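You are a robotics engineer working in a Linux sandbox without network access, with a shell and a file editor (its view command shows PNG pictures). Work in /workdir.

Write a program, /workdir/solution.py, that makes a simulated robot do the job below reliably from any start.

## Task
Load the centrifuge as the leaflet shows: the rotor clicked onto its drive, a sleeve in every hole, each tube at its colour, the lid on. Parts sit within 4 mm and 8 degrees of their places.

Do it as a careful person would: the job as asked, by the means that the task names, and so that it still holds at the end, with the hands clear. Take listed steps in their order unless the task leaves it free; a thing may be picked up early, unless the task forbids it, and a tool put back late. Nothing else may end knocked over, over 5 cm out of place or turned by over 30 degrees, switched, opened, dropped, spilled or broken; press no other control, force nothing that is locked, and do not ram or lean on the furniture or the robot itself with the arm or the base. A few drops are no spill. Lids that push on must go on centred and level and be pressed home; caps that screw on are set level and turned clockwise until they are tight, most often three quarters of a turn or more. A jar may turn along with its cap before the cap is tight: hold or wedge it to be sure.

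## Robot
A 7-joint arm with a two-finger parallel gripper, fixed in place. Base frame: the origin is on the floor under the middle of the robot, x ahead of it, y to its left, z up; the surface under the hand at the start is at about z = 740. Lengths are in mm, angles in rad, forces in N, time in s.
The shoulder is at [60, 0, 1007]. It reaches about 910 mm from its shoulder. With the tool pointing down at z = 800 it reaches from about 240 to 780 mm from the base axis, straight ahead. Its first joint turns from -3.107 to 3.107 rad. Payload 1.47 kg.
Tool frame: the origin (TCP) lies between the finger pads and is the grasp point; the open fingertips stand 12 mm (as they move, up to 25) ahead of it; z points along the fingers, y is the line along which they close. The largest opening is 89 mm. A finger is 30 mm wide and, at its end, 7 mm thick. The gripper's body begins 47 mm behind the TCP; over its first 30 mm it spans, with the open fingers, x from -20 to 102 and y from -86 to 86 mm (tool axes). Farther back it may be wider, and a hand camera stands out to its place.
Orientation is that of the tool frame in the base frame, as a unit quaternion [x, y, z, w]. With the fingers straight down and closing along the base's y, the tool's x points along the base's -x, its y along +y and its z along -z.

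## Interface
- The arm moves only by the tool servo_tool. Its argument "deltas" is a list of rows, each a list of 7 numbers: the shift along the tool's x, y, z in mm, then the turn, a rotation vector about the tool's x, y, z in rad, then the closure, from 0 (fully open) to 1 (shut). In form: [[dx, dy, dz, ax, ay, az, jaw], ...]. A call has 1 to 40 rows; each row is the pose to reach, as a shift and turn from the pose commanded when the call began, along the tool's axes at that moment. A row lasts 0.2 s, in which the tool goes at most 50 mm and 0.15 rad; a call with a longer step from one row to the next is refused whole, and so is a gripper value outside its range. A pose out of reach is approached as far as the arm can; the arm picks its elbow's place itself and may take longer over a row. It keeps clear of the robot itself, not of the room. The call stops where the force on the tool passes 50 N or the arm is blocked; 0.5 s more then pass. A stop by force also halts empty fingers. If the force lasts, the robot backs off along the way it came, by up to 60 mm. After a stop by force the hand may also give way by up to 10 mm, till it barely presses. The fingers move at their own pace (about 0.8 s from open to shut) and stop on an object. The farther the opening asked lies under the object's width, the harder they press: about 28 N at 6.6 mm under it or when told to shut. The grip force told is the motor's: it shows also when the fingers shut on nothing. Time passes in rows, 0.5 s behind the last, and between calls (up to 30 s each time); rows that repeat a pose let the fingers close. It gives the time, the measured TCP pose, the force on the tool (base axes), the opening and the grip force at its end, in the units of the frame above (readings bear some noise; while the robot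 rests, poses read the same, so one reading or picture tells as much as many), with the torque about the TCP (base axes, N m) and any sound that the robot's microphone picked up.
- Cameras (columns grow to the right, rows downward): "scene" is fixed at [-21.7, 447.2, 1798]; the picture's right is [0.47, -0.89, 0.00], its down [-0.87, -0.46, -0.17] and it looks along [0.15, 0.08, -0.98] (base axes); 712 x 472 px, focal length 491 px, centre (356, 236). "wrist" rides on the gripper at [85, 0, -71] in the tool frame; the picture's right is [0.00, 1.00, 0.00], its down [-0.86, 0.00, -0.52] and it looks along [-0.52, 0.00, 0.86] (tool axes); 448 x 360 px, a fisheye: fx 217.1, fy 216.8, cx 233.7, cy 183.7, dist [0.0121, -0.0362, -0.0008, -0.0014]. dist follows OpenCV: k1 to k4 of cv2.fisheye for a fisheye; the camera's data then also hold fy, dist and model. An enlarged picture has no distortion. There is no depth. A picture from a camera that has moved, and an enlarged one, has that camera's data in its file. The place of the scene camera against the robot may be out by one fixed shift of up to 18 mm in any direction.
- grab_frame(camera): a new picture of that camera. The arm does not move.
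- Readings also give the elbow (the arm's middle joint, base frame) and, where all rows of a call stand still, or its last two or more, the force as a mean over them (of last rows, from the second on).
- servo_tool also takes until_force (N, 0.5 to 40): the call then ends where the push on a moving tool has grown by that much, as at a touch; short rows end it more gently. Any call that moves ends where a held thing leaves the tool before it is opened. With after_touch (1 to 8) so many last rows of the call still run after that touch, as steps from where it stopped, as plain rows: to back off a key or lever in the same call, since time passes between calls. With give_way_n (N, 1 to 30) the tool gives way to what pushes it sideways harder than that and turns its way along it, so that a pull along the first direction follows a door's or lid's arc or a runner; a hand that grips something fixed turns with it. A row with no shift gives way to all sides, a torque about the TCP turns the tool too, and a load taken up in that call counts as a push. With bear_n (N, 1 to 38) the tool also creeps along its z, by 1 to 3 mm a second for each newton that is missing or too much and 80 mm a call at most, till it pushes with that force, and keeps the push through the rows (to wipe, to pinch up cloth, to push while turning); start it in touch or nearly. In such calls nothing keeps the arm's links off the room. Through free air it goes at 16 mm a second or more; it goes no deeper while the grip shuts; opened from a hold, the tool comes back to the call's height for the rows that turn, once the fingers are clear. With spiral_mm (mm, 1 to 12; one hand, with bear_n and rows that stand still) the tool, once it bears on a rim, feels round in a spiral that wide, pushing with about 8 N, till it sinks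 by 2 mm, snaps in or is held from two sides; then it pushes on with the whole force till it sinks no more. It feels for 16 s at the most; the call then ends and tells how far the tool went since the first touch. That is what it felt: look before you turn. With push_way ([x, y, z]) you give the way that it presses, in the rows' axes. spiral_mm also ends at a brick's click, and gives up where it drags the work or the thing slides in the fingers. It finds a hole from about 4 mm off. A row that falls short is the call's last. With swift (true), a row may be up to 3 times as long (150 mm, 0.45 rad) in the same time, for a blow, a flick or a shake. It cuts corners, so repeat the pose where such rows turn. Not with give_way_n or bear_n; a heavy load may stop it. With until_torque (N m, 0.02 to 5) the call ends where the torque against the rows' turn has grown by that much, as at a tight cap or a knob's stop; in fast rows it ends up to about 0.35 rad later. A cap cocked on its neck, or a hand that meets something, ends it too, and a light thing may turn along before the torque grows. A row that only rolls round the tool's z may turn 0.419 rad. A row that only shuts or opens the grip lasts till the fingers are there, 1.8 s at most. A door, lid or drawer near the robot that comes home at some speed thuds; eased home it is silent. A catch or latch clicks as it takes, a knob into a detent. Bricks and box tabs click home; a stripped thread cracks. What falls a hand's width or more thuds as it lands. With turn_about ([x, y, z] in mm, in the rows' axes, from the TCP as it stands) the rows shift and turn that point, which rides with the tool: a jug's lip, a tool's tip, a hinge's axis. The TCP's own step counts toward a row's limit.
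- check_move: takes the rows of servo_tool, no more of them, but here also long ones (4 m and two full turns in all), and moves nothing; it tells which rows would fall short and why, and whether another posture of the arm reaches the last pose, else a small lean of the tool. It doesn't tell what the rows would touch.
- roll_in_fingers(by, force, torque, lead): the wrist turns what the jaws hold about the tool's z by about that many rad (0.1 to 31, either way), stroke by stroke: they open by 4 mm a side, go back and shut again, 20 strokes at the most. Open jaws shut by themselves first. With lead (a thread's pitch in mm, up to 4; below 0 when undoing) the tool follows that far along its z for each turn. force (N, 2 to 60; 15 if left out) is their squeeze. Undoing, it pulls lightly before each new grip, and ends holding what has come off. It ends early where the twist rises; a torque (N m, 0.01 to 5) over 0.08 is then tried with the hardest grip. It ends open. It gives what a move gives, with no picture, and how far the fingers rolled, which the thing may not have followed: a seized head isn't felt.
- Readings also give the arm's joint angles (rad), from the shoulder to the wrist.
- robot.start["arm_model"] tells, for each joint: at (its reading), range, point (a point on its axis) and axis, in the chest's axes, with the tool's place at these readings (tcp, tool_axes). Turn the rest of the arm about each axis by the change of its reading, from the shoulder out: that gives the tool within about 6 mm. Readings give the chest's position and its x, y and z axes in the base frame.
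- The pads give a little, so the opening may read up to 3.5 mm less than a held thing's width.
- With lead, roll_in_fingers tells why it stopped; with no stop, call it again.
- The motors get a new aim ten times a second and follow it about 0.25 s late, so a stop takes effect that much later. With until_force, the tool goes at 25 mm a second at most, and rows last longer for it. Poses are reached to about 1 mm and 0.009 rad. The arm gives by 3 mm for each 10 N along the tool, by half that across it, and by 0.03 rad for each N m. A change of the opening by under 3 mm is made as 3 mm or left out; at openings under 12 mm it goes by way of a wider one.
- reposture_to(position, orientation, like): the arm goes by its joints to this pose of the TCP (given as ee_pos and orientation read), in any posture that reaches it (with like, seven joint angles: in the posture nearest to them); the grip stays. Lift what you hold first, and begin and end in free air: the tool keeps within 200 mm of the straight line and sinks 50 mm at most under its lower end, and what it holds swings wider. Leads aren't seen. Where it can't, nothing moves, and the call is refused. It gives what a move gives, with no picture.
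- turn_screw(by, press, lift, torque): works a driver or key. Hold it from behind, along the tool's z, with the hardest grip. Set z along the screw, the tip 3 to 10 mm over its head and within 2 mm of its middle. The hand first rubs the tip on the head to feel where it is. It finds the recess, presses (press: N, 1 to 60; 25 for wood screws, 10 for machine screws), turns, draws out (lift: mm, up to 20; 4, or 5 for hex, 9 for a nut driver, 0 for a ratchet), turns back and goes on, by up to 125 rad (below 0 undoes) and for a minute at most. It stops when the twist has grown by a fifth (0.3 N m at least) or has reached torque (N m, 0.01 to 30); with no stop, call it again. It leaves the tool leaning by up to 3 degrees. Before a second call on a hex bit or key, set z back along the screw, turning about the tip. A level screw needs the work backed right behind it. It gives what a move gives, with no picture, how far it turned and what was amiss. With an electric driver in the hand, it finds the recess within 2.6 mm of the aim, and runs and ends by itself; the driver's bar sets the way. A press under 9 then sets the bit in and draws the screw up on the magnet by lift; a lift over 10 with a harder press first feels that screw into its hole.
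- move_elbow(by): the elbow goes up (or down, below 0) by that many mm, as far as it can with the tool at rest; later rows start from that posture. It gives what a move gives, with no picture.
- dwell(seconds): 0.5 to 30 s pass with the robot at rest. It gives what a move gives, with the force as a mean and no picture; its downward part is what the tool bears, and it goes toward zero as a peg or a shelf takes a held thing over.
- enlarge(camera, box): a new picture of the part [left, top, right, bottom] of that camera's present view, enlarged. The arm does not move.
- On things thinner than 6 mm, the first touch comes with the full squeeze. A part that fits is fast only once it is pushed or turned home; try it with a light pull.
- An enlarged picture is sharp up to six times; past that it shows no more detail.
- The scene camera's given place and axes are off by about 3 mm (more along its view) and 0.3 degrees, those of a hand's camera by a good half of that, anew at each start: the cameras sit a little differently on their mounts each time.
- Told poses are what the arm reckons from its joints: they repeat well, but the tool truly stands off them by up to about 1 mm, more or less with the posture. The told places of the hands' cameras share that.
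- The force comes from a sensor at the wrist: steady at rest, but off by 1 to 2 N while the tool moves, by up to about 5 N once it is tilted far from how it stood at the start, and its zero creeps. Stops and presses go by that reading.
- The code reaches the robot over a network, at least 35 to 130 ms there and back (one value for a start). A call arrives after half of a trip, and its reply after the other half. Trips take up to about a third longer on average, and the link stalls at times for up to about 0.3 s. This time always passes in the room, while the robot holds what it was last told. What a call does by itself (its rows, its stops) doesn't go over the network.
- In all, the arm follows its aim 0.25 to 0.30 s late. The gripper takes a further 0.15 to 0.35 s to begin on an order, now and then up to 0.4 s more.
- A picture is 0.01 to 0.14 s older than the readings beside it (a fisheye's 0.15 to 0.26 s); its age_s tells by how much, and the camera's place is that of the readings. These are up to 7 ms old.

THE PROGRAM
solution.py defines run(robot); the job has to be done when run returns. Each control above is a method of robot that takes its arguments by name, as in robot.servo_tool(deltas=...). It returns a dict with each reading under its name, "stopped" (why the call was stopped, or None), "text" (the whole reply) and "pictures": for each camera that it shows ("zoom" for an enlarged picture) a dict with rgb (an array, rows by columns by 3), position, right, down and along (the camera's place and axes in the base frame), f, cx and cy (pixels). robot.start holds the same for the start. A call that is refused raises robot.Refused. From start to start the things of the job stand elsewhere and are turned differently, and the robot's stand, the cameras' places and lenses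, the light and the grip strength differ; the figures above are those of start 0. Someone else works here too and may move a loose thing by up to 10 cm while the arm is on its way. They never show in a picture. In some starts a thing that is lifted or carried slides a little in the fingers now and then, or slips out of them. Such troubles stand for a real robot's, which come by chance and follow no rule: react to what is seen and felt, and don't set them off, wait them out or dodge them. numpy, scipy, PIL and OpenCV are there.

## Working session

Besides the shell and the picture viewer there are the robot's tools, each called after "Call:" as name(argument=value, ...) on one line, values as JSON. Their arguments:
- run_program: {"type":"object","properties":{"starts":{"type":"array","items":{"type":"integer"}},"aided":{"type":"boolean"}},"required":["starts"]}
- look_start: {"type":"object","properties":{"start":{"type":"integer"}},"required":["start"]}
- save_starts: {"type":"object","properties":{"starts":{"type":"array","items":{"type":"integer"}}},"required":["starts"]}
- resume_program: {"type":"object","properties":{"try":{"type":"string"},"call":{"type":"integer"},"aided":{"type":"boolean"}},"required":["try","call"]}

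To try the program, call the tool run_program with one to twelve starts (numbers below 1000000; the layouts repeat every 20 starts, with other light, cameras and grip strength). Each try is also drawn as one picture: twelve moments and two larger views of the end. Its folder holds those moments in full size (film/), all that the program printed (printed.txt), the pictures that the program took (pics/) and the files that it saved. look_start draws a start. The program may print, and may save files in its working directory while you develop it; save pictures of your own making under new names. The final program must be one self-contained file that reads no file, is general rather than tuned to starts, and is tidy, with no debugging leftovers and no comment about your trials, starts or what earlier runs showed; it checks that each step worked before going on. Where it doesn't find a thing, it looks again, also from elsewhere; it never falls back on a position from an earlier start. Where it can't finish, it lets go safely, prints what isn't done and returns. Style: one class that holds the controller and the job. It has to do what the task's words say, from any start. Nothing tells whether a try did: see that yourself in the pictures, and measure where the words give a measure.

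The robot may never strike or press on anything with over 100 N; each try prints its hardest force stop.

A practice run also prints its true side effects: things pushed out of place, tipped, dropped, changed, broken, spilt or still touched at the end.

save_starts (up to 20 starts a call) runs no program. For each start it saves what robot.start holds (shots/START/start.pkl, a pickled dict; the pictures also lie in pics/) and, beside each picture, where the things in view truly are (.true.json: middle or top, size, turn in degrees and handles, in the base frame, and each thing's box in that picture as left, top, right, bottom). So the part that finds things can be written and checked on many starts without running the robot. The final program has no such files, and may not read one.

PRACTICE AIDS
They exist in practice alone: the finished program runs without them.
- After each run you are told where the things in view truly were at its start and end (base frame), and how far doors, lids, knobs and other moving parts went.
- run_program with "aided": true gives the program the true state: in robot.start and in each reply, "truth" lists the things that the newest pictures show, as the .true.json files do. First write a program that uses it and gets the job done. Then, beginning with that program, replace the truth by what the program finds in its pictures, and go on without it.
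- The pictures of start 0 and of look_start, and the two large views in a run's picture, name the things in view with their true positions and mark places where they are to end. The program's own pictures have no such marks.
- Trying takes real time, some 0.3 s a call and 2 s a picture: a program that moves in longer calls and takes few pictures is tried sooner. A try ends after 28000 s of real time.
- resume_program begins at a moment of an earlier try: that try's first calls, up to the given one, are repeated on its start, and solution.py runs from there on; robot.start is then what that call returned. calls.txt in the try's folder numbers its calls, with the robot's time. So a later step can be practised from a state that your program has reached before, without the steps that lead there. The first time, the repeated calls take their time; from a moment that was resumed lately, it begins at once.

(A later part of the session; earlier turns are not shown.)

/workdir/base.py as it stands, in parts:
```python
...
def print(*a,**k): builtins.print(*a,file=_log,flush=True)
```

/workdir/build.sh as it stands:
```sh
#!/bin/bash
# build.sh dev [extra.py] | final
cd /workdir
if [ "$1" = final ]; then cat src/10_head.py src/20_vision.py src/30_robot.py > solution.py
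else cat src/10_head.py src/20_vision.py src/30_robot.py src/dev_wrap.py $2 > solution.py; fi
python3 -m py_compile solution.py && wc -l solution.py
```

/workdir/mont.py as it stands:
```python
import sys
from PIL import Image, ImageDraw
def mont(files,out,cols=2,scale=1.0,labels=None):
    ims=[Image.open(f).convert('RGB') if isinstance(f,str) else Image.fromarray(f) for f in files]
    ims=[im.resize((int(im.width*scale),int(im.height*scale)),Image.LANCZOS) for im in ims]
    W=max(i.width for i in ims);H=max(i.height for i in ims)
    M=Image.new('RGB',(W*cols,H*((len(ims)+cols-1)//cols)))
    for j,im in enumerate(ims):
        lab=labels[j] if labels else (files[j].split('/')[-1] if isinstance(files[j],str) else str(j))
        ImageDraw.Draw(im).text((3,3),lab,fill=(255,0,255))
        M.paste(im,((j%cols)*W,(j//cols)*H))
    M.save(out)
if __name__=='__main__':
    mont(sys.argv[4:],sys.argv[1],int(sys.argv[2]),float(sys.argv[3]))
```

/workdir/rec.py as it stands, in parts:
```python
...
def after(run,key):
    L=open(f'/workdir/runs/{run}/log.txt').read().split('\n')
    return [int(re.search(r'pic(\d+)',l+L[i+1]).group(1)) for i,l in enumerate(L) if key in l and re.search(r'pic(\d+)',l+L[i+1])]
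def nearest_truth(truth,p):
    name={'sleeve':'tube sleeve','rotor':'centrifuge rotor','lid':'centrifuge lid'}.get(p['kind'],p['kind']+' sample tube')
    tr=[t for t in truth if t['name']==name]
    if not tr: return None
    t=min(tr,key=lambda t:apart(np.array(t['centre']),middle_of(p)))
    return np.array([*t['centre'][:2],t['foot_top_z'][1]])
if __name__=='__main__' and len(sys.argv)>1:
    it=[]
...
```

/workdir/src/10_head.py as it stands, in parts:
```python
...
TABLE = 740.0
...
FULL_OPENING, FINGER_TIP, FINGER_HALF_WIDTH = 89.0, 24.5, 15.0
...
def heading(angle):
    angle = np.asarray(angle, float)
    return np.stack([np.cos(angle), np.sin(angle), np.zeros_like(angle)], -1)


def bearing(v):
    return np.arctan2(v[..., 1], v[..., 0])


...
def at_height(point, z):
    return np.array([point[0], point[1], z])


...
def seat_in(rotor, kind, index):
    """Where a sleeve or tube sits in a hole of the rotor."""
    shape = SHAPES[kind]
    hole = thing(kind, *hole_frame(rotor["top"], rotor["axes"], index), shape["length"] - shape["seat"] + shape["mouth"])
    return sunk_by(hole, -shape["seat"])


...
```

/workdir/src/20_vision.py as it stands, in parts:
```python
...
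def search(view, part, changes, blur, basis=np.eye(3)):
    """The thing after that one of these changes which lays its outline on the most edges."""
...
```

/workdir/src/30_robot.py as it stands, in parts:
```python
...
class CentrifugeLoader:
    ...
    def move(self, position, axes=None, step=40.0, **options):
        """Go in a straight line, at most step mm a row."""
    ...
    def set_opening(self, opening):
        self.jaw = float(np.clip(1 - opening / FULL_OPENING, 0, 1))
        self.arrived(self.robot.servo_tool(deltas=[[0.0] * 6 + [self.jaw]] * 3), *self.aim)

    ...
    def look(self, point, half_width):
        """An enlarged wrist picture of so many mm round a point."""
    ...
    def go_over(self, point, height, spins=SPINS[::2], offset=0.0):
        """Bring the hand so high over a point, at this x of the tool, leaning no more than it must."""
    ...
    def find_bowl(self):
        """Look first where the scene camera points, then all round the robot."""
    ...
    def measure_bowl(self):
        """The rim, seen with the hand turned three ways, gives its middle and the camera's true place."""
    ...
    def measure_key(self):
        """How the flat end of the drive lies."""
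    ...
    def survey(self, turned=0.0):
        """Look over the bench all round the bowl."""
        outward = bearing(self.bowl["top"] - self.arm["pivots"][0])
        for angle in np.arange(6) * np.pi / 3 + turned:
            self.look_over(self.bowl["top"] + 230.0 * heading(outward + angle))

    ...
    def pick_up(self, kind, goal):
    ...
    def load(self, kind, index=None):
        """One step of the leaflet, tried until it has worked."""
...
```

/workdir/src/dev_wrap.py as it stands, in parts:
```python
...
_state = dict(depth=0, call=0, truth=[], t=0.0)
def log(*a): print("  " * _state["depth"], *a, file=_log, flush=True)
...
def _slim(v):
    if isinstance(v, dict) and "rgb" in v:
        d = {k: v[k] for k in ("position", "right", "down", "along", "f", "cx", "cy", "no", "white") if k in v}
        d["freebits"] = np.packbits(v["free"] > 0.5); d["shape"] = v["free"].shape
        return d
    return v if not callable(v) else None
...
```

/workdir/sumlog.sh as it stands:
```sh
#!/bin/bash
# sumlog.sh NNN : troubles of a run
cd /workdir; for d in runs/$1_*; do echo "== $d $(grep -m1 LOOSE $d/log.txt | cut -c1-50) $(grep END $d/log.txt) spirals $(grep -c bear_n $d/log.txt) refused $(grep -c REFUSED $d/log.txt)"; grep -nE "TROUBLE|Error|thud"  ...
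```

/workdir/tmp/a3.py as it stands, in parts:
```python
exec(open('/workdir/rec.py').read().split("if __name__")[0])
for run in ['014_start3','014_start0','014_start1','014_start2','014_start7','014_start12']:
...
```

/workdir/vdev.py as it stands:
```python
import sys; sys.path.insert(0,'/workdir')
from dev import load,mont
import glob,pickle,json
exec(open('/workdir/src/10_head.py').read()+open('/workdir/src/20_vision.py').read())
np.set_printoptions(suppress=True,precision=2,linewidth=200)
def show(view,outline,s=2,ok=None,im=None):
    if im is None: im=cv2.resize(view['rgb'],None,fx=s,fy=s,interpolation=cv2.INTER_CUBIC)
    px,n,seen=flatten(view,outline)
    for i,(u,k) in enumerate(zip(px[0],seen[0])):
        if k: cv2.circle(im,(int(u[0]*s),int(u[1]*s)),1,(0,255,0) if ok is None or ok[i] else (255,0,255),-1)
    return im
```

View /workdir/runs/024_start202/film.png

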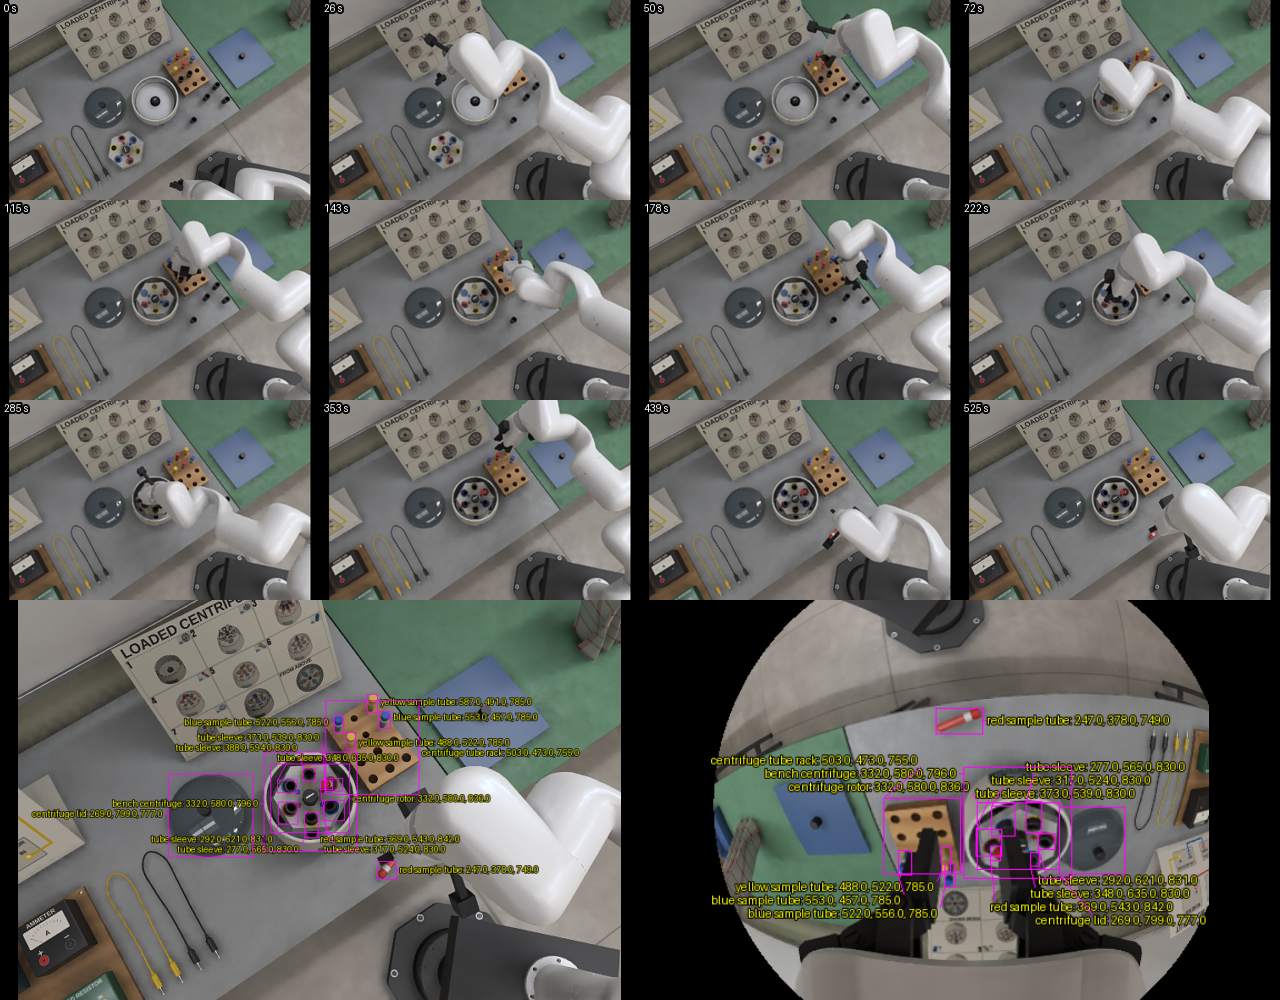

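```bash
cd /workdir
cat > tmp/e1.py <<'E'
exec(open('/workdir/rec.py').read().split("if __name__")[0])
for run in ("023_start41","023_start46","023_start48","023_start57"):
    L=open(f'runs/{run}/log.txt').read().split('\n')
    print(run)
    for i,l in enumerate(L):
        if 'TRUTH' in l:
            no=[re.search(r'pic(\d+)',x).group(1) for x in L[:i] if re.search(r'pic(\d+)',x)][-1]
            odd=[x for x in l.split('] ',1)[1].split('; ') if 'tilt0' not in x and 'tilt1 ' not in x]
            print('  ',no,l.split(']')[0][7:],[o.replace('sample tube','').replace('tube ','') for o in odd])
E
python3 tmp/e1.py; ./build.sh dev
```

```text
023_start41
   75 sleeve [405.4 414.8 805.9 ['sleeve [403.0, 366.0, 782.0] tilt88 yaw148.0']
   89 red [506.4 450.2 826.  ['sleeve [403.0, 366.0, 782.0] tilt88 yaw148.0']
   103 sleeve [388.  254.7 801.9 ['sleeve [389.0, 211.0, 752.0] tilt87 yaw-178.0', 'sleeve [403.0, 366.0, 782.0] tilt88 yaw148.0']
   118 yellow [538.5 417.6 826.1 ['sleeve [389.0, 211.0, 752.0] tilt87 yaw-178.0', 'sleeve [403.0, 366.0, 782.0] tilt88 yaw148.0']
   132 sleeve [258.7 350.3 801.9 ['sleeve [210.0, 398.0, 752.0] tilt87 yaw-146.0', 'sleeve [389.0, 211.0, 752.0] tilt87 yaw-178.0', 'sleeve [403.0, 366.0, 782.0] tilt88 yaw148.0']
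   146 blue [473.3 482.5 826.1 ['sleeve [210.0, 398.0, 752.0] tilt87 yaw-146.0', 'sleeve [389.0, 211.0, 752.0] tilt87 yaw-178.0', 'sleeve [403.0, 366.0, 782.0] tilt88 yaw148.0']
   161 sleeve [470.6 348.6 806.  ['sleeve [210.0, 398.0, 752.0] tilt87 yaw-146.0', 'sleeve [389.0, 211.0, 752.0] tilt87 yaw-178.0', 'sleeve [402.0, 366.0, 782.0] tilt88 yaw149.0', 'sleeve [456.0, 330.0, 780.0] tilt90 yaw-46.0']
   176 red [471.9 415.1 826.1 ['sleeve [210.0, 398.0, 752.0] tilt87 yaw-146.0', 'sleeve [389.0, 211.0, 752.0] tilt87 yaw-178.0', 'sleeve [402.0, 366.0, 782.0] tilt88 yaw149.0', 'sleeve [456.0, 330.0, 780.0] tilt90 yaw-46.0']
023_start46
   74 sleeve [469.5 -91.4 806.  []
   88 red [ 562.5 -143.8  826.1 []
   102 sleeve [ 415.2 -180.   806.  ['sleeve [421.0, -175.0, 791.0] tilt19 yaw-79.0']
   116 yellow [ 559.5 -189.7  826.  ['sleeve [421.0, -175.0, 791.0] tilt19 yaw-79.0']
   130 sleeve [469.4 -91.8 806.  ['sleeve [421.0, -175.0, 791.0] tilt19 yaw-79.0', 'sleeve [476.0, -85.0, 792.0] tilt23 yaw-76.0']
   144 blue [565.3 -98.  826.  ['sleeve [421.0, -175.0, 791.0] tilt19 yaw-79.0', 'sleeve [476.0, -85.0, 792.0] tilt23 yaw-76.0']
   159 sleeve [ 466.1 -137.4  806.  ['sleeve [421.0, -175.0, 791.0] tilt19 yaw-79.0', 'sleeve [476.0, -85.0, 792.0] tilt23 yaw-76.0', 'sleeve [474.0, -129.0, 792.0] tilt28 yaw-101.0']
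   173 red [ 561.7 -143.2  826.  ['red  [563.0, -154.0, 800.0] tilt20 yaw-106.0', 'sleeve [421.0, -175.0, 791.0] tilt19 yaw-79.0', 'sleeve [476.0, -85.0, 792.0] tilt23 yaw-76.0', 'sleeve [474.0, -129.0, 792.0] tilt28 yaw-101.0']
023_start48
   75 sleeve [416.2 513.3 806.  []
   90 red [414.3 560.8 826.1 ['red  [420.0, 575.0, 800.0] tilt26 yaw11.0']
   105 sleeve [416.1 511.9 806.  ['red  [420.0, 574.0, 800.0] tilt26 yaw10.0', 'sleeve [415.0, 521.0, 792.0] tilt21 yaw17.0']
   119 yellow [458.2 611.1 826.1 ['red  [420.0, 574.0, 800.0] tilt26 yaw10.0', 'sleeve [415.0, 521.0, 792.0] tilt21 yaw17.0']
   133 sleeve [418.1 464.8 806.  ['sleeve [424.0, 457.0, 792.0] tilt22 yaw19.0', 'red  [420.0, 574.0, 800.0] tilt26 yaw10.0', 'sleeve [415.0, 521.0, 792.0] tilt21 yaw17.0']
   147 blue [366.1 606.3 826.1 ['sleeve [424.0, 457.0, 792.0] tilt22 yaw19.0', 'red  [420.0, 574.0, 800.0] tilt26 yaw10.0', 'sleeve [415.0, 521.0, 792.0] tilt21 yaw17.0']
   161 sleeve [370.  510.6 806.  ['sleeve [424.0, 457.0, 792.0] tilt22 yaw19.0', 'sleeve [363.0, 516.0, 792.0] tilt23 yaw-11.0', 'red  [420.0, 573.0, 800.0] tilt26 yaw10.0', 'sleeve [415.0, 521.0, 792.0] tilt21 yaw17.0']
   175 red [411.7 608.3 826.1 ['red  [340.0, 719.0, 749.0] tilt89 yaw-65.0', 'sleeve [424.0, 457.0, 792.0] tilt22 yaw19.0', 'sleeve [363.0, 516.0, 792.0] tilt23 yaw-11.0', 'red  [419.0, 571.0, 800.0] tilt22 yaw10.0', 'sleeve [415.0, 521.0, 792.0] tilt21 yaw17.0', 'yellow  [459.0, 610.0, 785.0] tilt3 yaw-9.0']
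023_start57
   71 sleeve [ 247.  -208.5  801.9 []
   85 red [ 318.2 -402.7  826.  ['red  [310.0, -411.0, 800.0] tilt20 yaw-123.0']
   99 sleeve [ 283.2 -368.7  805.9 ['red  [310.0, -411.0, 800.0] tilt20 yaw-123.0', 'sleeve [277.0, -366.0, 794.0] tilt14 yaw-132.0']
   113 yellow [ 349.6 -369.3  826.  ['red  [310.0, -411.0, 800.0] tilt20 yaw-122.0', 'sleeve [277.0, -366.0, 794.0] tilt14 yaw-131.0']
   127 sleeve [ 138.7 -362.4  801.8 ['sleeve [191.0, -367.0, 780.0] tilt90 yaw84.0', 'red  [310.0, -411.0, 800.0] tilt20 yaw-122.0', 'sleeve [277.0, -366.0, 794.0] tilt14 yaw-131.0']
   141 blue [ 285.2 -435.1  826.  ['sleeve [191.0, -367.0, 780.0] tilt90 yaw84.0', 'red  [309.0, -410.0, 800.0] tilt19 yaw-122.0', 'sleeve [277.0, -366.0, 794.0] tilt14 yaw-131.0']
   155 sleeve [ 220.2 -448.7  801.7 ['sleeve [191.0, -367.0, 780.0] tilt90 yaw84.0', 'red  [309.0, -410.0, 800.0] tilt19 yaw-122.0', 'sleeve [277.0, -366.0, 794.0] tilt14 yaw-131.0', 'sleeve [182.0, -415.0, 752.0] tilt87 yaw-127.0']
   170 red [ 351.5 -435.8  826.1 ['sleeve [191.0, -367.0, 780.0] tilt90 yaw84.0', 'red  [309.0, -410.0, 800.0] tilt19 yaw-122.0', 'sleeve [277.0, -366.0, 794.0] tilt13 yaw-131.0', 'sleeve [182.0, -415.0, 752.0] tilt87 yaw-127.0']
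1242 solution.py
```

Call:
run_program(starts=[202], aided=true)

```text
start 202: the program ran to its end; ended at 497 s after 354 calls; force stops 0; side effects: none; picture: runs/025_start202/film.png
truly, at the start (base frame, mm): tube sleeve middle [287.0, 402.0, 771.0], turned -14.0 degrees; red sample tube middle [554.0, 524.0, 785.0], turned -45.0 degrees; tube sleeve middle [399.0, 362.0, 771.0], turned -161.0 degrees; yellow sample tube middle [488.0, 523.0, 785.0], turned -45.0 degrees; tube sleeve middle [404.0, 276.0, 771.0], turned 34.0 degrees; blue sample tube middle [553.0, 457.0, 785.0], turned -45.0 degrees; tube sleeve middle [454.0, 489.0, 775.0], turned -45.0 degrees; red sample tube middle [520.0, 490.0, 785.0], turned -45.0 degrees; tube sleeve middle [486.0, 456.0, 775.0], turned -45.0 degrees; yellow sample tube middle [587.0, 491.0, 785.0], turned -45.0 degrees; tube sleeve middle [460.0, 328.0, 771.0], turned -149.0 degrees; blue sample tube middle [522.0, 556.0, 785.0], turned -45.0 degrees; centrifuge lid middle [269.0, 799.0, 777.0], turned -45.0 degrees; centrifuge rotor middle [106.0, 660.0, 761.0], turned -146.0 degrees; bench centrifuge middle [332.0, 580.0, 796.0], turned -45.0 degrees; black banana plug middle [-5.0, 722.0, 747.0], turned -45.0 degrees
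truly, at the end (base frame, mm): centrifuge lid middle [332.0, 581.0, 882.0], turned -60.0 degrees; bench centrifuge middle [332.0, 580.0, 796.0], turned -45.0 degrees; centrifuge tube rack middle [503.0, 473.0, 755.0], turned -45.0 degrees; leaflet middle [592.0, 793.0, 873.0], turned -48.0 degrees; black banana plug middle [-5.0, 722.0, 747.0], turned -45.0 degrees; black test lead middle [81.0, 839.0, 743.0]
```

```bash
cd /workdir && ./sumlog.sh 025; grep -n "HELD" runs/025_start202/log.txt | cut -c1-140; python3 mont.py tmp/m0.png 4 0.62 $(ls runs/024_start202/pics/*_zoom.png | awk -F/ '{split($NF,a,"_"); if (a[1]+0>=245 && a[1]+0<=330) print}' | head -16)
```

```text
== runs/025_start202  LOOSE 14 camera_error [1.1 0.3 0.5] bowl <bowl [3  END t 497.1 calls 351 spirals 4 refused 3
476: !!!!!! TROUBLE the arm found no way there
82:     HELD rotor shift [0.1 0.3 0.3] turn [-0.   0.1 -0. ] pitch 0
120:     HELD sleeve shift [-0.4  0.5  0.5] turn [ 0.2 -0.4 -0. ] pitch 12
154:     HELD sleeve shift [ 0.6 -0.4 -2.8] turn [ 0.  -0.5  0. ] pitch -37
195:     HELD sleeve shift [ 1.4  0.1 -1.2] turn [-0.1  1.7  0.1] pitch 37
202:     HELD sleeve shift [ 1.6 -0.5  0.5] turn [-0.1 -2.4 -0. ] pitch 39
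236:     HELD sleeve shift [-0.3 -0.8  0.6] turn [-0.2 -0.1 -0. ] pitch -0
271:     HELD sleeve shift [-0.3 -0.6  0.3] turn [ 0.1 -0.2 -0. ] pitch 0
306:     HELD sleeve shift [ 0.  -0.1  0.8] turn [-0.2 -0.1  0. ] pitch 0
340:     HELD red shift [0.8 0.8 0.7] turn [-0.2 -0.8 -0. ] pitch 11
376:     HELD red shift [ 1.8 -0.5  0.8] turn [-0.1 -1.7 -0. ] pitch 25
411:     HELD yellow shift [0.7 0.5 0.3] turn [ 0.2 -0.9 -0. ] pitch 25
445:     HELD yellow shift [ 0.8  0.6 -0.5] turn [ 0.1 -0.9  0. ] pitch 25
485:     HELD blue shift [0.4 0.7 0.4] turn [ 0.4 -1.1 -0.3] pitch 37
519:     HELD blue shift [ 0.6  0.1 -0.9] turn [-0.  -1.5  0. ] pitch 11
553:     HELD lid shift [-1.   0.   2.4] turn [-0.2  0.8 -0.1] pitch -37
```

View /workdir/tmp/m0.png

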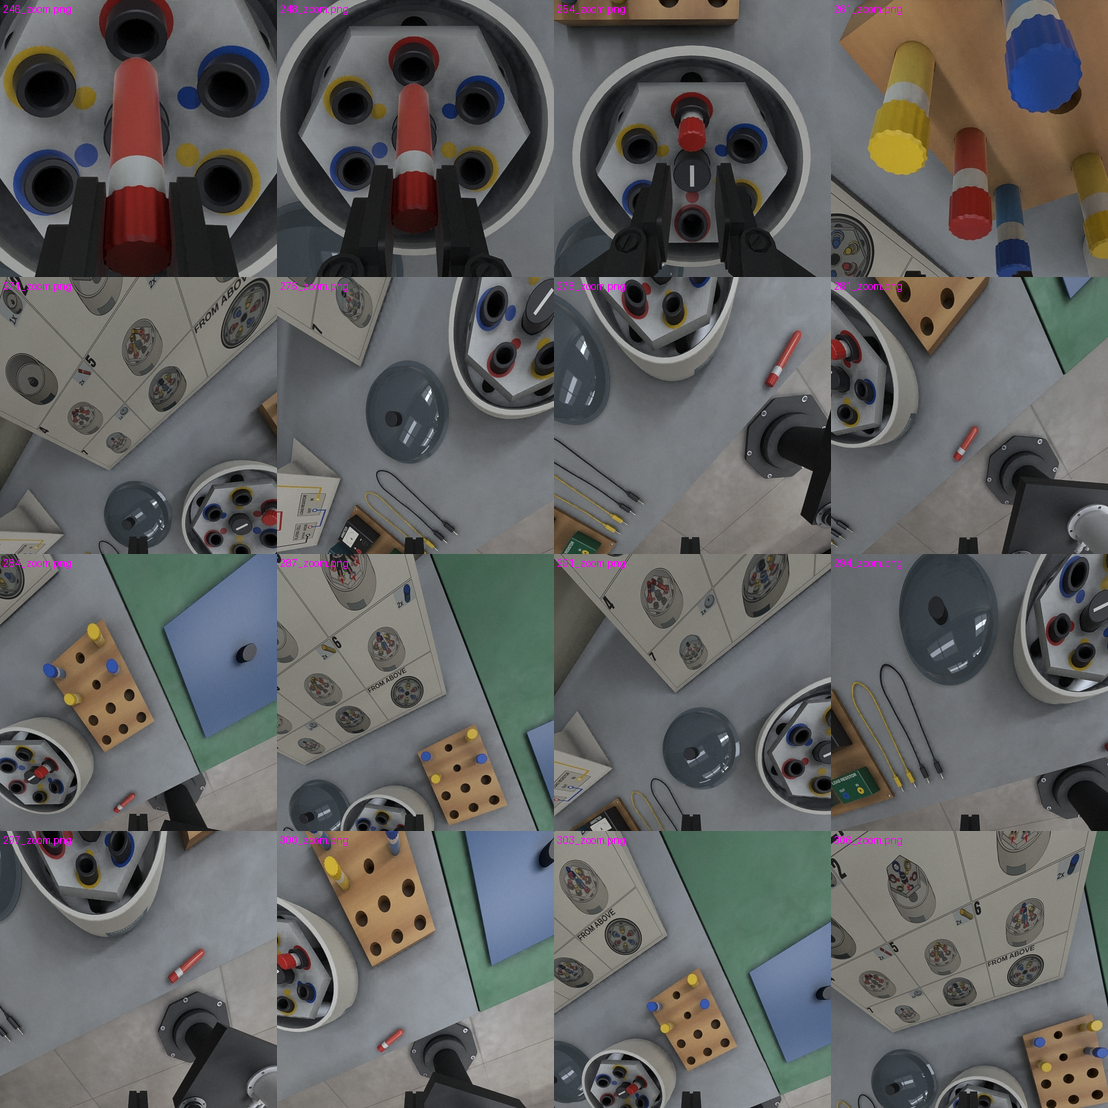

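```bash
cd /workdir && cat > tmp/exp1.py <<'E'
def DEV_MAIN(job):
    r=job.robot
    print(r.start["text"][:900])
    job.white=np.ones(3)
    v=job.look(job.position+job.axes@np.array([0,0,45.0]),42.0)
    print(r.dwell(seconds=3.0)["text"][:400])
E
./build.sh dev tmp/exp1.py
```

```text
1248 solution.py
```

Call:
resume_program(try="runs/024_start202", call=229)

```text
start 202: the program ran to its end; ended at 367 s after 4 calls; force stops 0; side effects: ce tube is still touched; picture: runs/026_start202/film.png
truly, at the start (base frame, mm): tube sleeve middle [287.0, 402.0, 771.0], turned -14.0 degrees; red sample tube middle [554.0, 524.0, 785.0], turned -45.0 degrees; tube sleeve middle [399.0, 362.0, 771.0], turned -161.0 degrees; yellow sample tube middle [488.0, 523.0, 785.0], turned -45.0 degrees; tube sleeve middle [404.0, 276.0, 771.0], turned 34.0 degrees; blue sample tube middle [553.0, 457.0, 785.0], turned -45.0 degrees; tube sleeve middle [454.0, 489.0, 775.0], turned -45.0 degrees; red sample tube middle [520.0, 490.0, 785.0], turned -45.0 degrees; tube sleeve middle [486.0, 456.0, 775.0], turned -45.0 degrees; yellow sample tube middle [587.0, 491.0, 785.0], turned -45.0 degrees; tube sleeve middle [460.0, 328.0, 771.0], turned -149.0 degrees; blue sample tube middle [522.0, 556.0, 785.0], turned -45.0 degrees; centrifuge lid middle [269.0, 799.0, 777.0], turned -45.0 degrees; centrifuge rotor middle [106.0, 660.0, 761.0], turned -146.0 degrees; bench centrifuge middle [332.0, 580.0, 796.0], turned -45.0 degrees; black banana plug middle [-5.0, 722.0, 747.0], turned -45.0 degrees
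truly, at the end (base frame, mm): tube sleeve middle [292.0, 621.0, 831.0], turned 74.0 degrees; red sample tube middle [554.0, 524.0, 960.0], turned -45.0 degrees; tube sleeve middle [348.0, 635.0, 830.0], turned -23.0 degrees; yellow sample tube middle [488.0, 522.0, 785.0], turned -45.0 degrees; tube sleeve middle [388.0, 594.0, 830.0], turned 4.0 degrees; blue sample tube middle [553.0, 457.0, 785.0], turned -45.0 degrees; tube sleeve middle [373.0, 539.0, 830.0], turned -95.0 degrees; red sample tube middle [369.0, 543.0, 842.0], turned -30.0 degrees; tube sleeve middle [317.0, 524.0, 830.0], turned 15.0 degrees; yellow sample tube middle [587.0, 491.0, 785.0], turned -45.0 degrees; tube sleeve middle [277.0, 565.0, 830.0], turned -16.0 degrees; blue sample tube middle [522.0, 556.0, 785.0], turned -45.0 degrees; centrifuge lid middle [269.0, 799.0, 777.0], turned -45.0 degrees; centrifuge rotor middle [332.0, 580.0, 836.0], turned 135.0 degrees; centrifuge tube rack middle [503.0, 473.0, 755.0], turned -45.0 degrees; leaflet middle [592.0, 793.0, 873.0], turned -48.0 degrees
t: 362.0
ee_pos: [553.7, 523.7, 1011.3]
orientation: [0.775, -0.593, -0.173, -0.132]
ft_force: [-0.7, -0.1, -2.0]
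wrist_torque: [0.13, -0.08, -0.06]
grip_width: 17.6
gripper_force: 27.7
joint angles: [0.688, 0.81, 0.012, 0.834, 0.401, 1.323, 1.936]
elbow: [252.0, 158.0, 1171.0]
joints allow a turn about the tool's z of: [1.222, -5.236]
chest position: [0.0, 0.2, 1007.0]
chest axes: [[1.0, 0.0, 0.0], [0.0, 1.0, 0.0], [0.0, 0.0, 1.0]]
t: 367.1
ee_pos: [553.6, 524.0, 1011.3]
orientation: [0.775, -0.593, -0.173, -0.133]
ft_force: [-0.9, -0.2, -2.1]
mean force: [-0.96, -0.19, -2.11]
wrist_torque: [0.13, -0.1, -0.08]
grip_width: 17.6
gripper_force: 28.1
joint angles: [0.688, 0.81, 0.01, 0.836, 0.401, 1.323, 1.936]
elbow: [250.9, 158.1, 1171.2]
chest position: [0.0, 0.2, 1007.0]
chest axes: [[1.0, 0.0, 0.0], [0.0, 1.0, 0.0], [0.0, 0
```

```bash
cd /workdir && ls runs/026_start202/pics; python3 mont.py tmp/m0.png 2 1.0 $(ls runs/026_start202/pics/*_zoom.png | tail -1) runs/026_start202/pics/000_wrist.png; cat runs/026_start202/printed.txt | head -20; grep -n "pick_up(red" -A32 runs/025_start202/log.txt | sed -n 34,70p | cut -c1-200
```

```text
267_wrist.json
267_wrist.png
269_zoom.json
269_zoom.png
t: 362.0
ee_pos: [553.7, 523.7, 1011.3]
orientation: [0.775, -0.593, -0.173, -0.132]
ft_force: [-0.7, -0.1, -2.0]
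wrist_torque: [0.13, -0.08, -0.06]
grip_width: 17.6
gripper_force: 27.7
joint angles: [0.688, 0.81, 0.012, 0.834, 0.401, 1.323, 1.936]
elbow: [252.0, 158.0, 1171.0]
joints allow a turn about the tool's z of: [1.222, -5.236]
chest position: [0.0, 0.2, 1007.0]
chest axes: [[1.0, 0.0, 0.0], [0.0, 1.0, 0.0], [0.0, 0.0, 1.0]]
t: 367.1
ee_pos: [553.6, 524.0, 1011.3]
orientation: [0.775, -0.593, -0.173, -0.133]
ft_force: [-0.9, -0.2, -2.1]
mean force: [-0.96, -0.19, -2.11]
wrist_torque: [0.13, -0.1, -0.08]
grip_width: 17.6
gripper_force: 28.1
--
352:   pick_up(red, <red [306.4 604.9 879.3] ax[-30  30 -91]>)
353-     plan_grasp(<red [554.9 524.2 826. ] ax[   0    0 -100] s=0.81>, <red [306.4 604.9 879.3] ax[-30  30 -91]>) -> (5.10, <red [4.2 0.  9.4] ax[43  0 90]>, [555.  524.  836.2], z[-11  41 -90]x-75)
354-     #220 servo t=312.2 p=[339.7, 572.0, 939.0] F=[0.7, 0.2, 0.2] w=24.6   
355-     #221 servo t=313.9 p=[339.7, 572.0, 939.1] F=[0.8, 0.0, 0.5] w=31.6   
356-     #222 repos t=315.5 p=[555.3, 524.2, 939.7] F=[-1.4, 0.0, -1.9] w=31.6    q[ 70  80   0 104  43 114 186] dq0.01
357-     #223 servo t=316.7 p=[554.3, 523.8, 876.9] F=[-1.3, -0.3, -1.7] w=31.6   
358-     look_closely(<red [554.9 524.2 826. ] ax[   0    0 -100] s=0.81>)
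359-       fit(pic225, <red [553.9 524.2 826. ] ax[   0    0 -100] s=0.81>) -> <red [553.4 524.2 826.1] ax[   0    0 -100] s=1.00> [0.0s]
360-       has_its_top(pic225, <red [553.4 524.2 826.1] ax[   0    0 -100] s=1.00>) -> True [0.0s]
361-      -> <red [553.4 524.2 826.1] ax[   0    0 -100] s=1.00>
362-     #226 servo t=320.2 p=[553.5, 523.7, 836.3] F=[-1.0, -0.2, -1.8] w=31.6 {'until_force': 5.0}  
363-     #227 servo t=322.1 p=[553.5, 523.8, 836.4] F=[-0.8, -0.3, -1.7] w=17.9   
364-     #228 servo t=323.6 p=[553.6, 523.8, 870.8] F=[-1.1, -0.1, -1.8] w=17.9   
365-     #229 servo t=325.2 p=[553.4, 523.5, 1011.6] F=[-0.7, -0.1, -1.3] w=17.6   
366-   put_in_rod(3)
367-     plan_placing(<red [ 4.1 -0.   9.5] ax[43  0 90]>, <red [306.4 604.9 879.3] ax[-30  30 -91]>) -> (7.81, [310.3 601.  891.9], z[   0    0 -100]x135) [0.0s]
368-     reposture_to REFUSED it found no way there; nothing moved {'position': array([ 334.,  578., 1011.]), 'like': array([ 113.,   63.,    0.,  103.,   -1.,  148., -123.]), 'orientation': array([38
369-     #230 repos t=327.9 p=[300.4, 373.9, 1010.9] F=[-1.0, -0.1, -2.0] w=17.6    q[ 85 -29   0 231  46  92 191] dq0.01
370-     #231 repos t=332.2 p=[333.9, 577.7, 1011.9] F=[0.1, 0.3, 0.0] w=17.6    q[ 110   63    5  104   -4  147 -122] dq0.05
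371-     #232 servo t=333.5 p=[332.9, 577.7, 962.6] F=[0.1, 0.0, -0.5] w=17.6   
372-     measure_held()
373-       fit(pic234, <red [330.1 580.6 953.1] ax[-30  30 -91]>) -> <red [328.4 581.6 953. ] ax[-28  28 -92] s=0.97> [0.0s]
374-       fit(pic234, <red [330.1 580.6 953.1] ax[-30  30 -91]>) -> <red [328.6 581.5 952.9] ax[-29  29 -91] s=0.98> [0.0s]
375-      -> pic234
376-     HELD red shift [ 1.8 -0.5  0.8] turn [-0.1 -1.7 -0. ] pitch 25
377-     fit(pic236, <rotor [331.4 579.9 857. ] ax[   0    0 -100] yaw-44.9>) -> <rotor [331.5 579.8 857.3] ax[   0    0 -100] yaw-44.9 s=1.00> [0.0s]
378-     #237 servo t=337.0 p=[335.1, 576.3, 962.5] F=[0.3, 0.1, -0.1] w=17.6   
379-     #238 servo t=341.1 p=[311.8, 600.6, 890.4] F=[-0.4, 0.6, 0.1] w=17.6 {'until_force': 9.0}  
380-     #239 servo t=342.8 p=[311.8, 600.5, 890.4] F=[0.1, 0.2, 0.0] w=24.6   
381-     #240 servo t=344.2 p=[324.9, 587.0, 930.9] F=[0.3, 0.2, -0.3] w=24.6   
382-     measure_seat(red, 3)
383-       fit(pic242, <rotor [331.4 579.9 857. ] ax[   0    0 -100] yaw-44.9>) -> <rotor [331.6 579.8 857.5] ax[   0    0 -100] yaw-44.9 s=1.00> [0.0s]
384-       fit(pic242, <red [306.5 604.8 879.7] ax[-30  30 -91]>) -> <red [306.9 604.7 880.5] ax[-30  30 -91] s=1.00> [0.0s]Traceback (most recent call last):
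  File "/workdir/mont.py", line 14, in <module>
    mont(sys.argv[4:],sys.argv[1],int(sys.argv[2]),float(sys.argv[3]))
    ~~~~^^^^^^^^^^^^^^^^^^^^^^^^^^^^^^^^^^^^^^^^^^^^^^^^^^^^^^^^^^^^^^
  File "/workdir/mont.py", line 4, in mont
    ims=[Image.open(f).convert('RGB') if isinstance(f,str) else Image.fromarray(f) for f in files]
         ~~~~~~~~~~^^^
    fp = builtins.open(filename, "rb")
FileNotFoundError: [Errno 2] No such file or directory: 'runs/026_start202/pics/000_wrist.png'
```

View /workdir/tmp/m0.png

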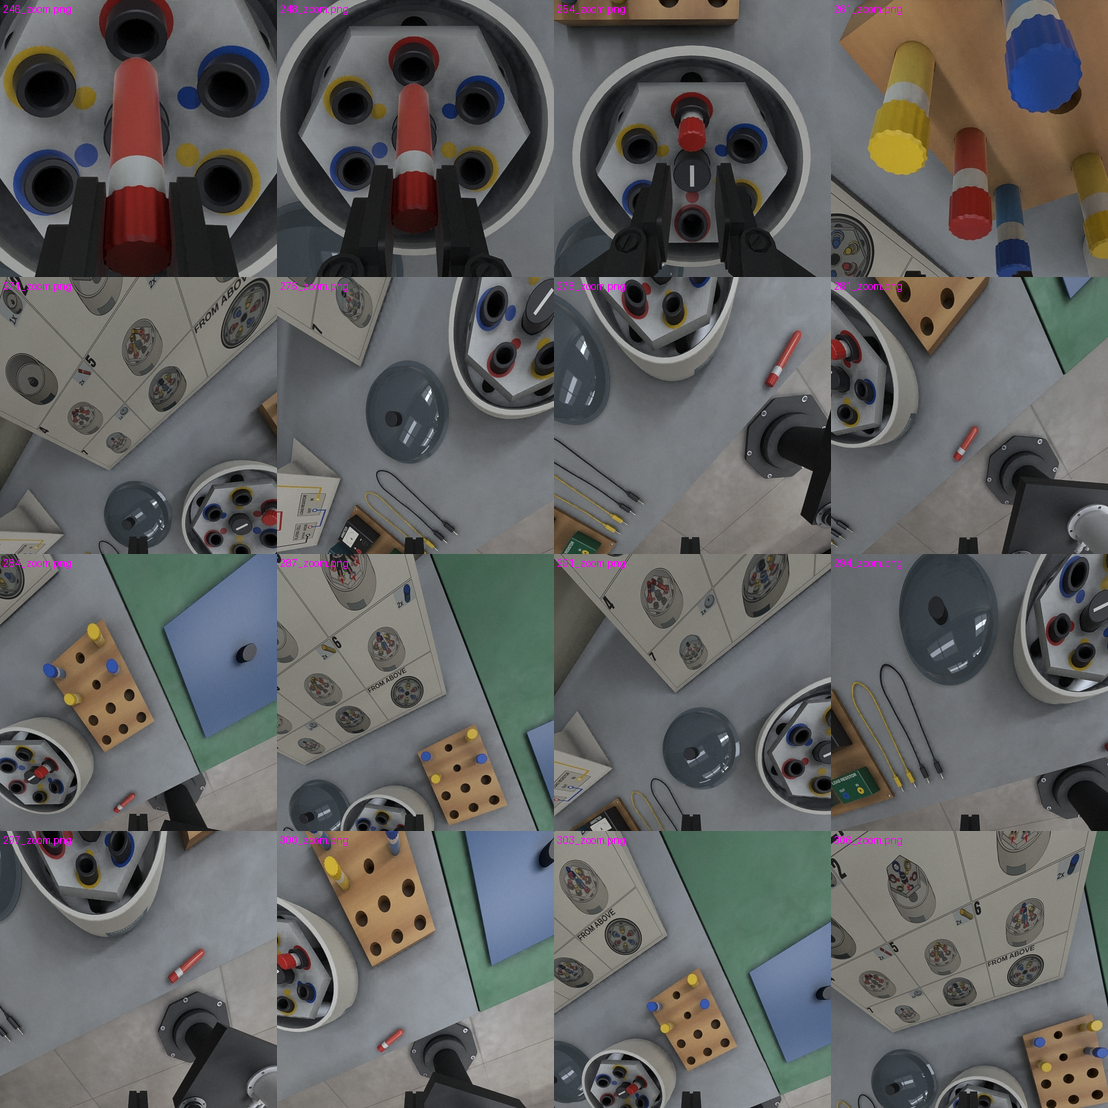

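```bash
cd /workdir && python3 rec.py 023_start41 176 132 023_start46 173 023_start48 175 023_start57 170 155
```

```text
(no output)
```

View /workdir/tmp/m0.png

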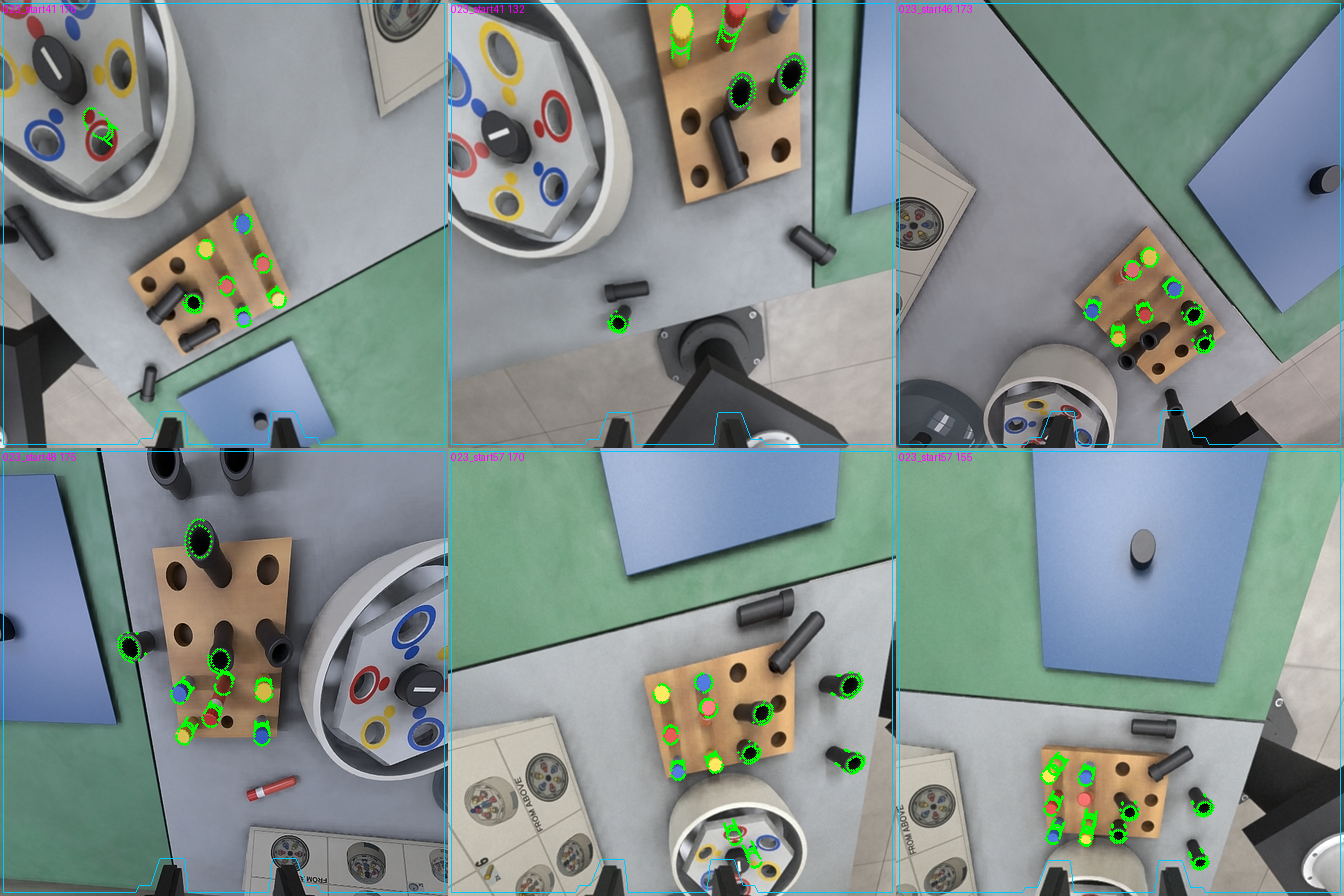

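```bash
cd /workdir && cat ed.py && cat > tmp/exp.py <<'E'
def DEV_MAIN(job):
    job.find_bowl(); job.measure_bowl(); job.measure_key(); job.survey(); job.load("rotor"); job.load("sleeve",0); job.load("sleeve",3)
    rng=np.random.default_rng(int(job.bowl["top"][0]))
    sets=[]
    def three(place):
        point=at_height(place,TABLE+40.0); vs=[]
        for spin in (-2.0,0.0,2.0):
            try:
                if job.go_over(point,250.0,[spin],-20.0): vs.append(_slim(job.look(point,175.0)))
            except Exception as e: log("three",e)
        sets.append((place,vs,_state["truth"])); _pickle.dump(sets,open("sets.pkl","wb"))
    for i,kind in enumerate(("sleeve","red","yellow","sleeve","blue","sleeve","red","blue")):
        try:
            job.pick_up(kind, seat_in(job.rotor, kind, 1))
            if i%3==2:
                a=bearing(job.origin["top"]-job.bowl["top"])+rng.uniform(-1,1); p=job.bowl["top"]+rng.uniform(30,170)*heading(a)
                job.move(at_height(p,job.aim[0][2]))
            elif i%3==1: job.move(job.aim[0]+rng.uniform(15,60)*heading(rng.uniform(0,6.28)))
            job.held=None; job.set_opening(FULL_OPENING); job.robot.dwell(seconds=3.0)
            three(job.position.copy())
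        except Exception as e: print(kind, e)
    three(job.bowl["top"])
    outward = bearing(job.bowl["top"] - job.arm["pivots"][0])
    for angle in np.arange(6) * np.pi / 3: three(job.bowl["top"] + 230.0 * heading(outward + angle))
E
./build.sh dev tmp/exp.py
```

```text
class F:
    def __init__(s,p): s.p='/workdir/'+p; s.s=open(s.p).read()
    def sub(s,a,b):
        assert s.s.count(a)==1,(s.s.count(a),a); s.s=s.s.replace(a,b); s.save(); return s
    def cut(s,a,b,new):
        i=s.s.index(a); j=s.s.index(b,i) if b else len(s.s); s.s=s.s[:i]+new+s.s[j:]; s.save(); return s
    def save(s): open(s.p,'w').write(s.s)
H,V,R,D=F('src/10_head.py'),F('src/20_vision.py'),F('src/30_robot.py'),F('src/dev_wrap.py')
1266 solution.py
```

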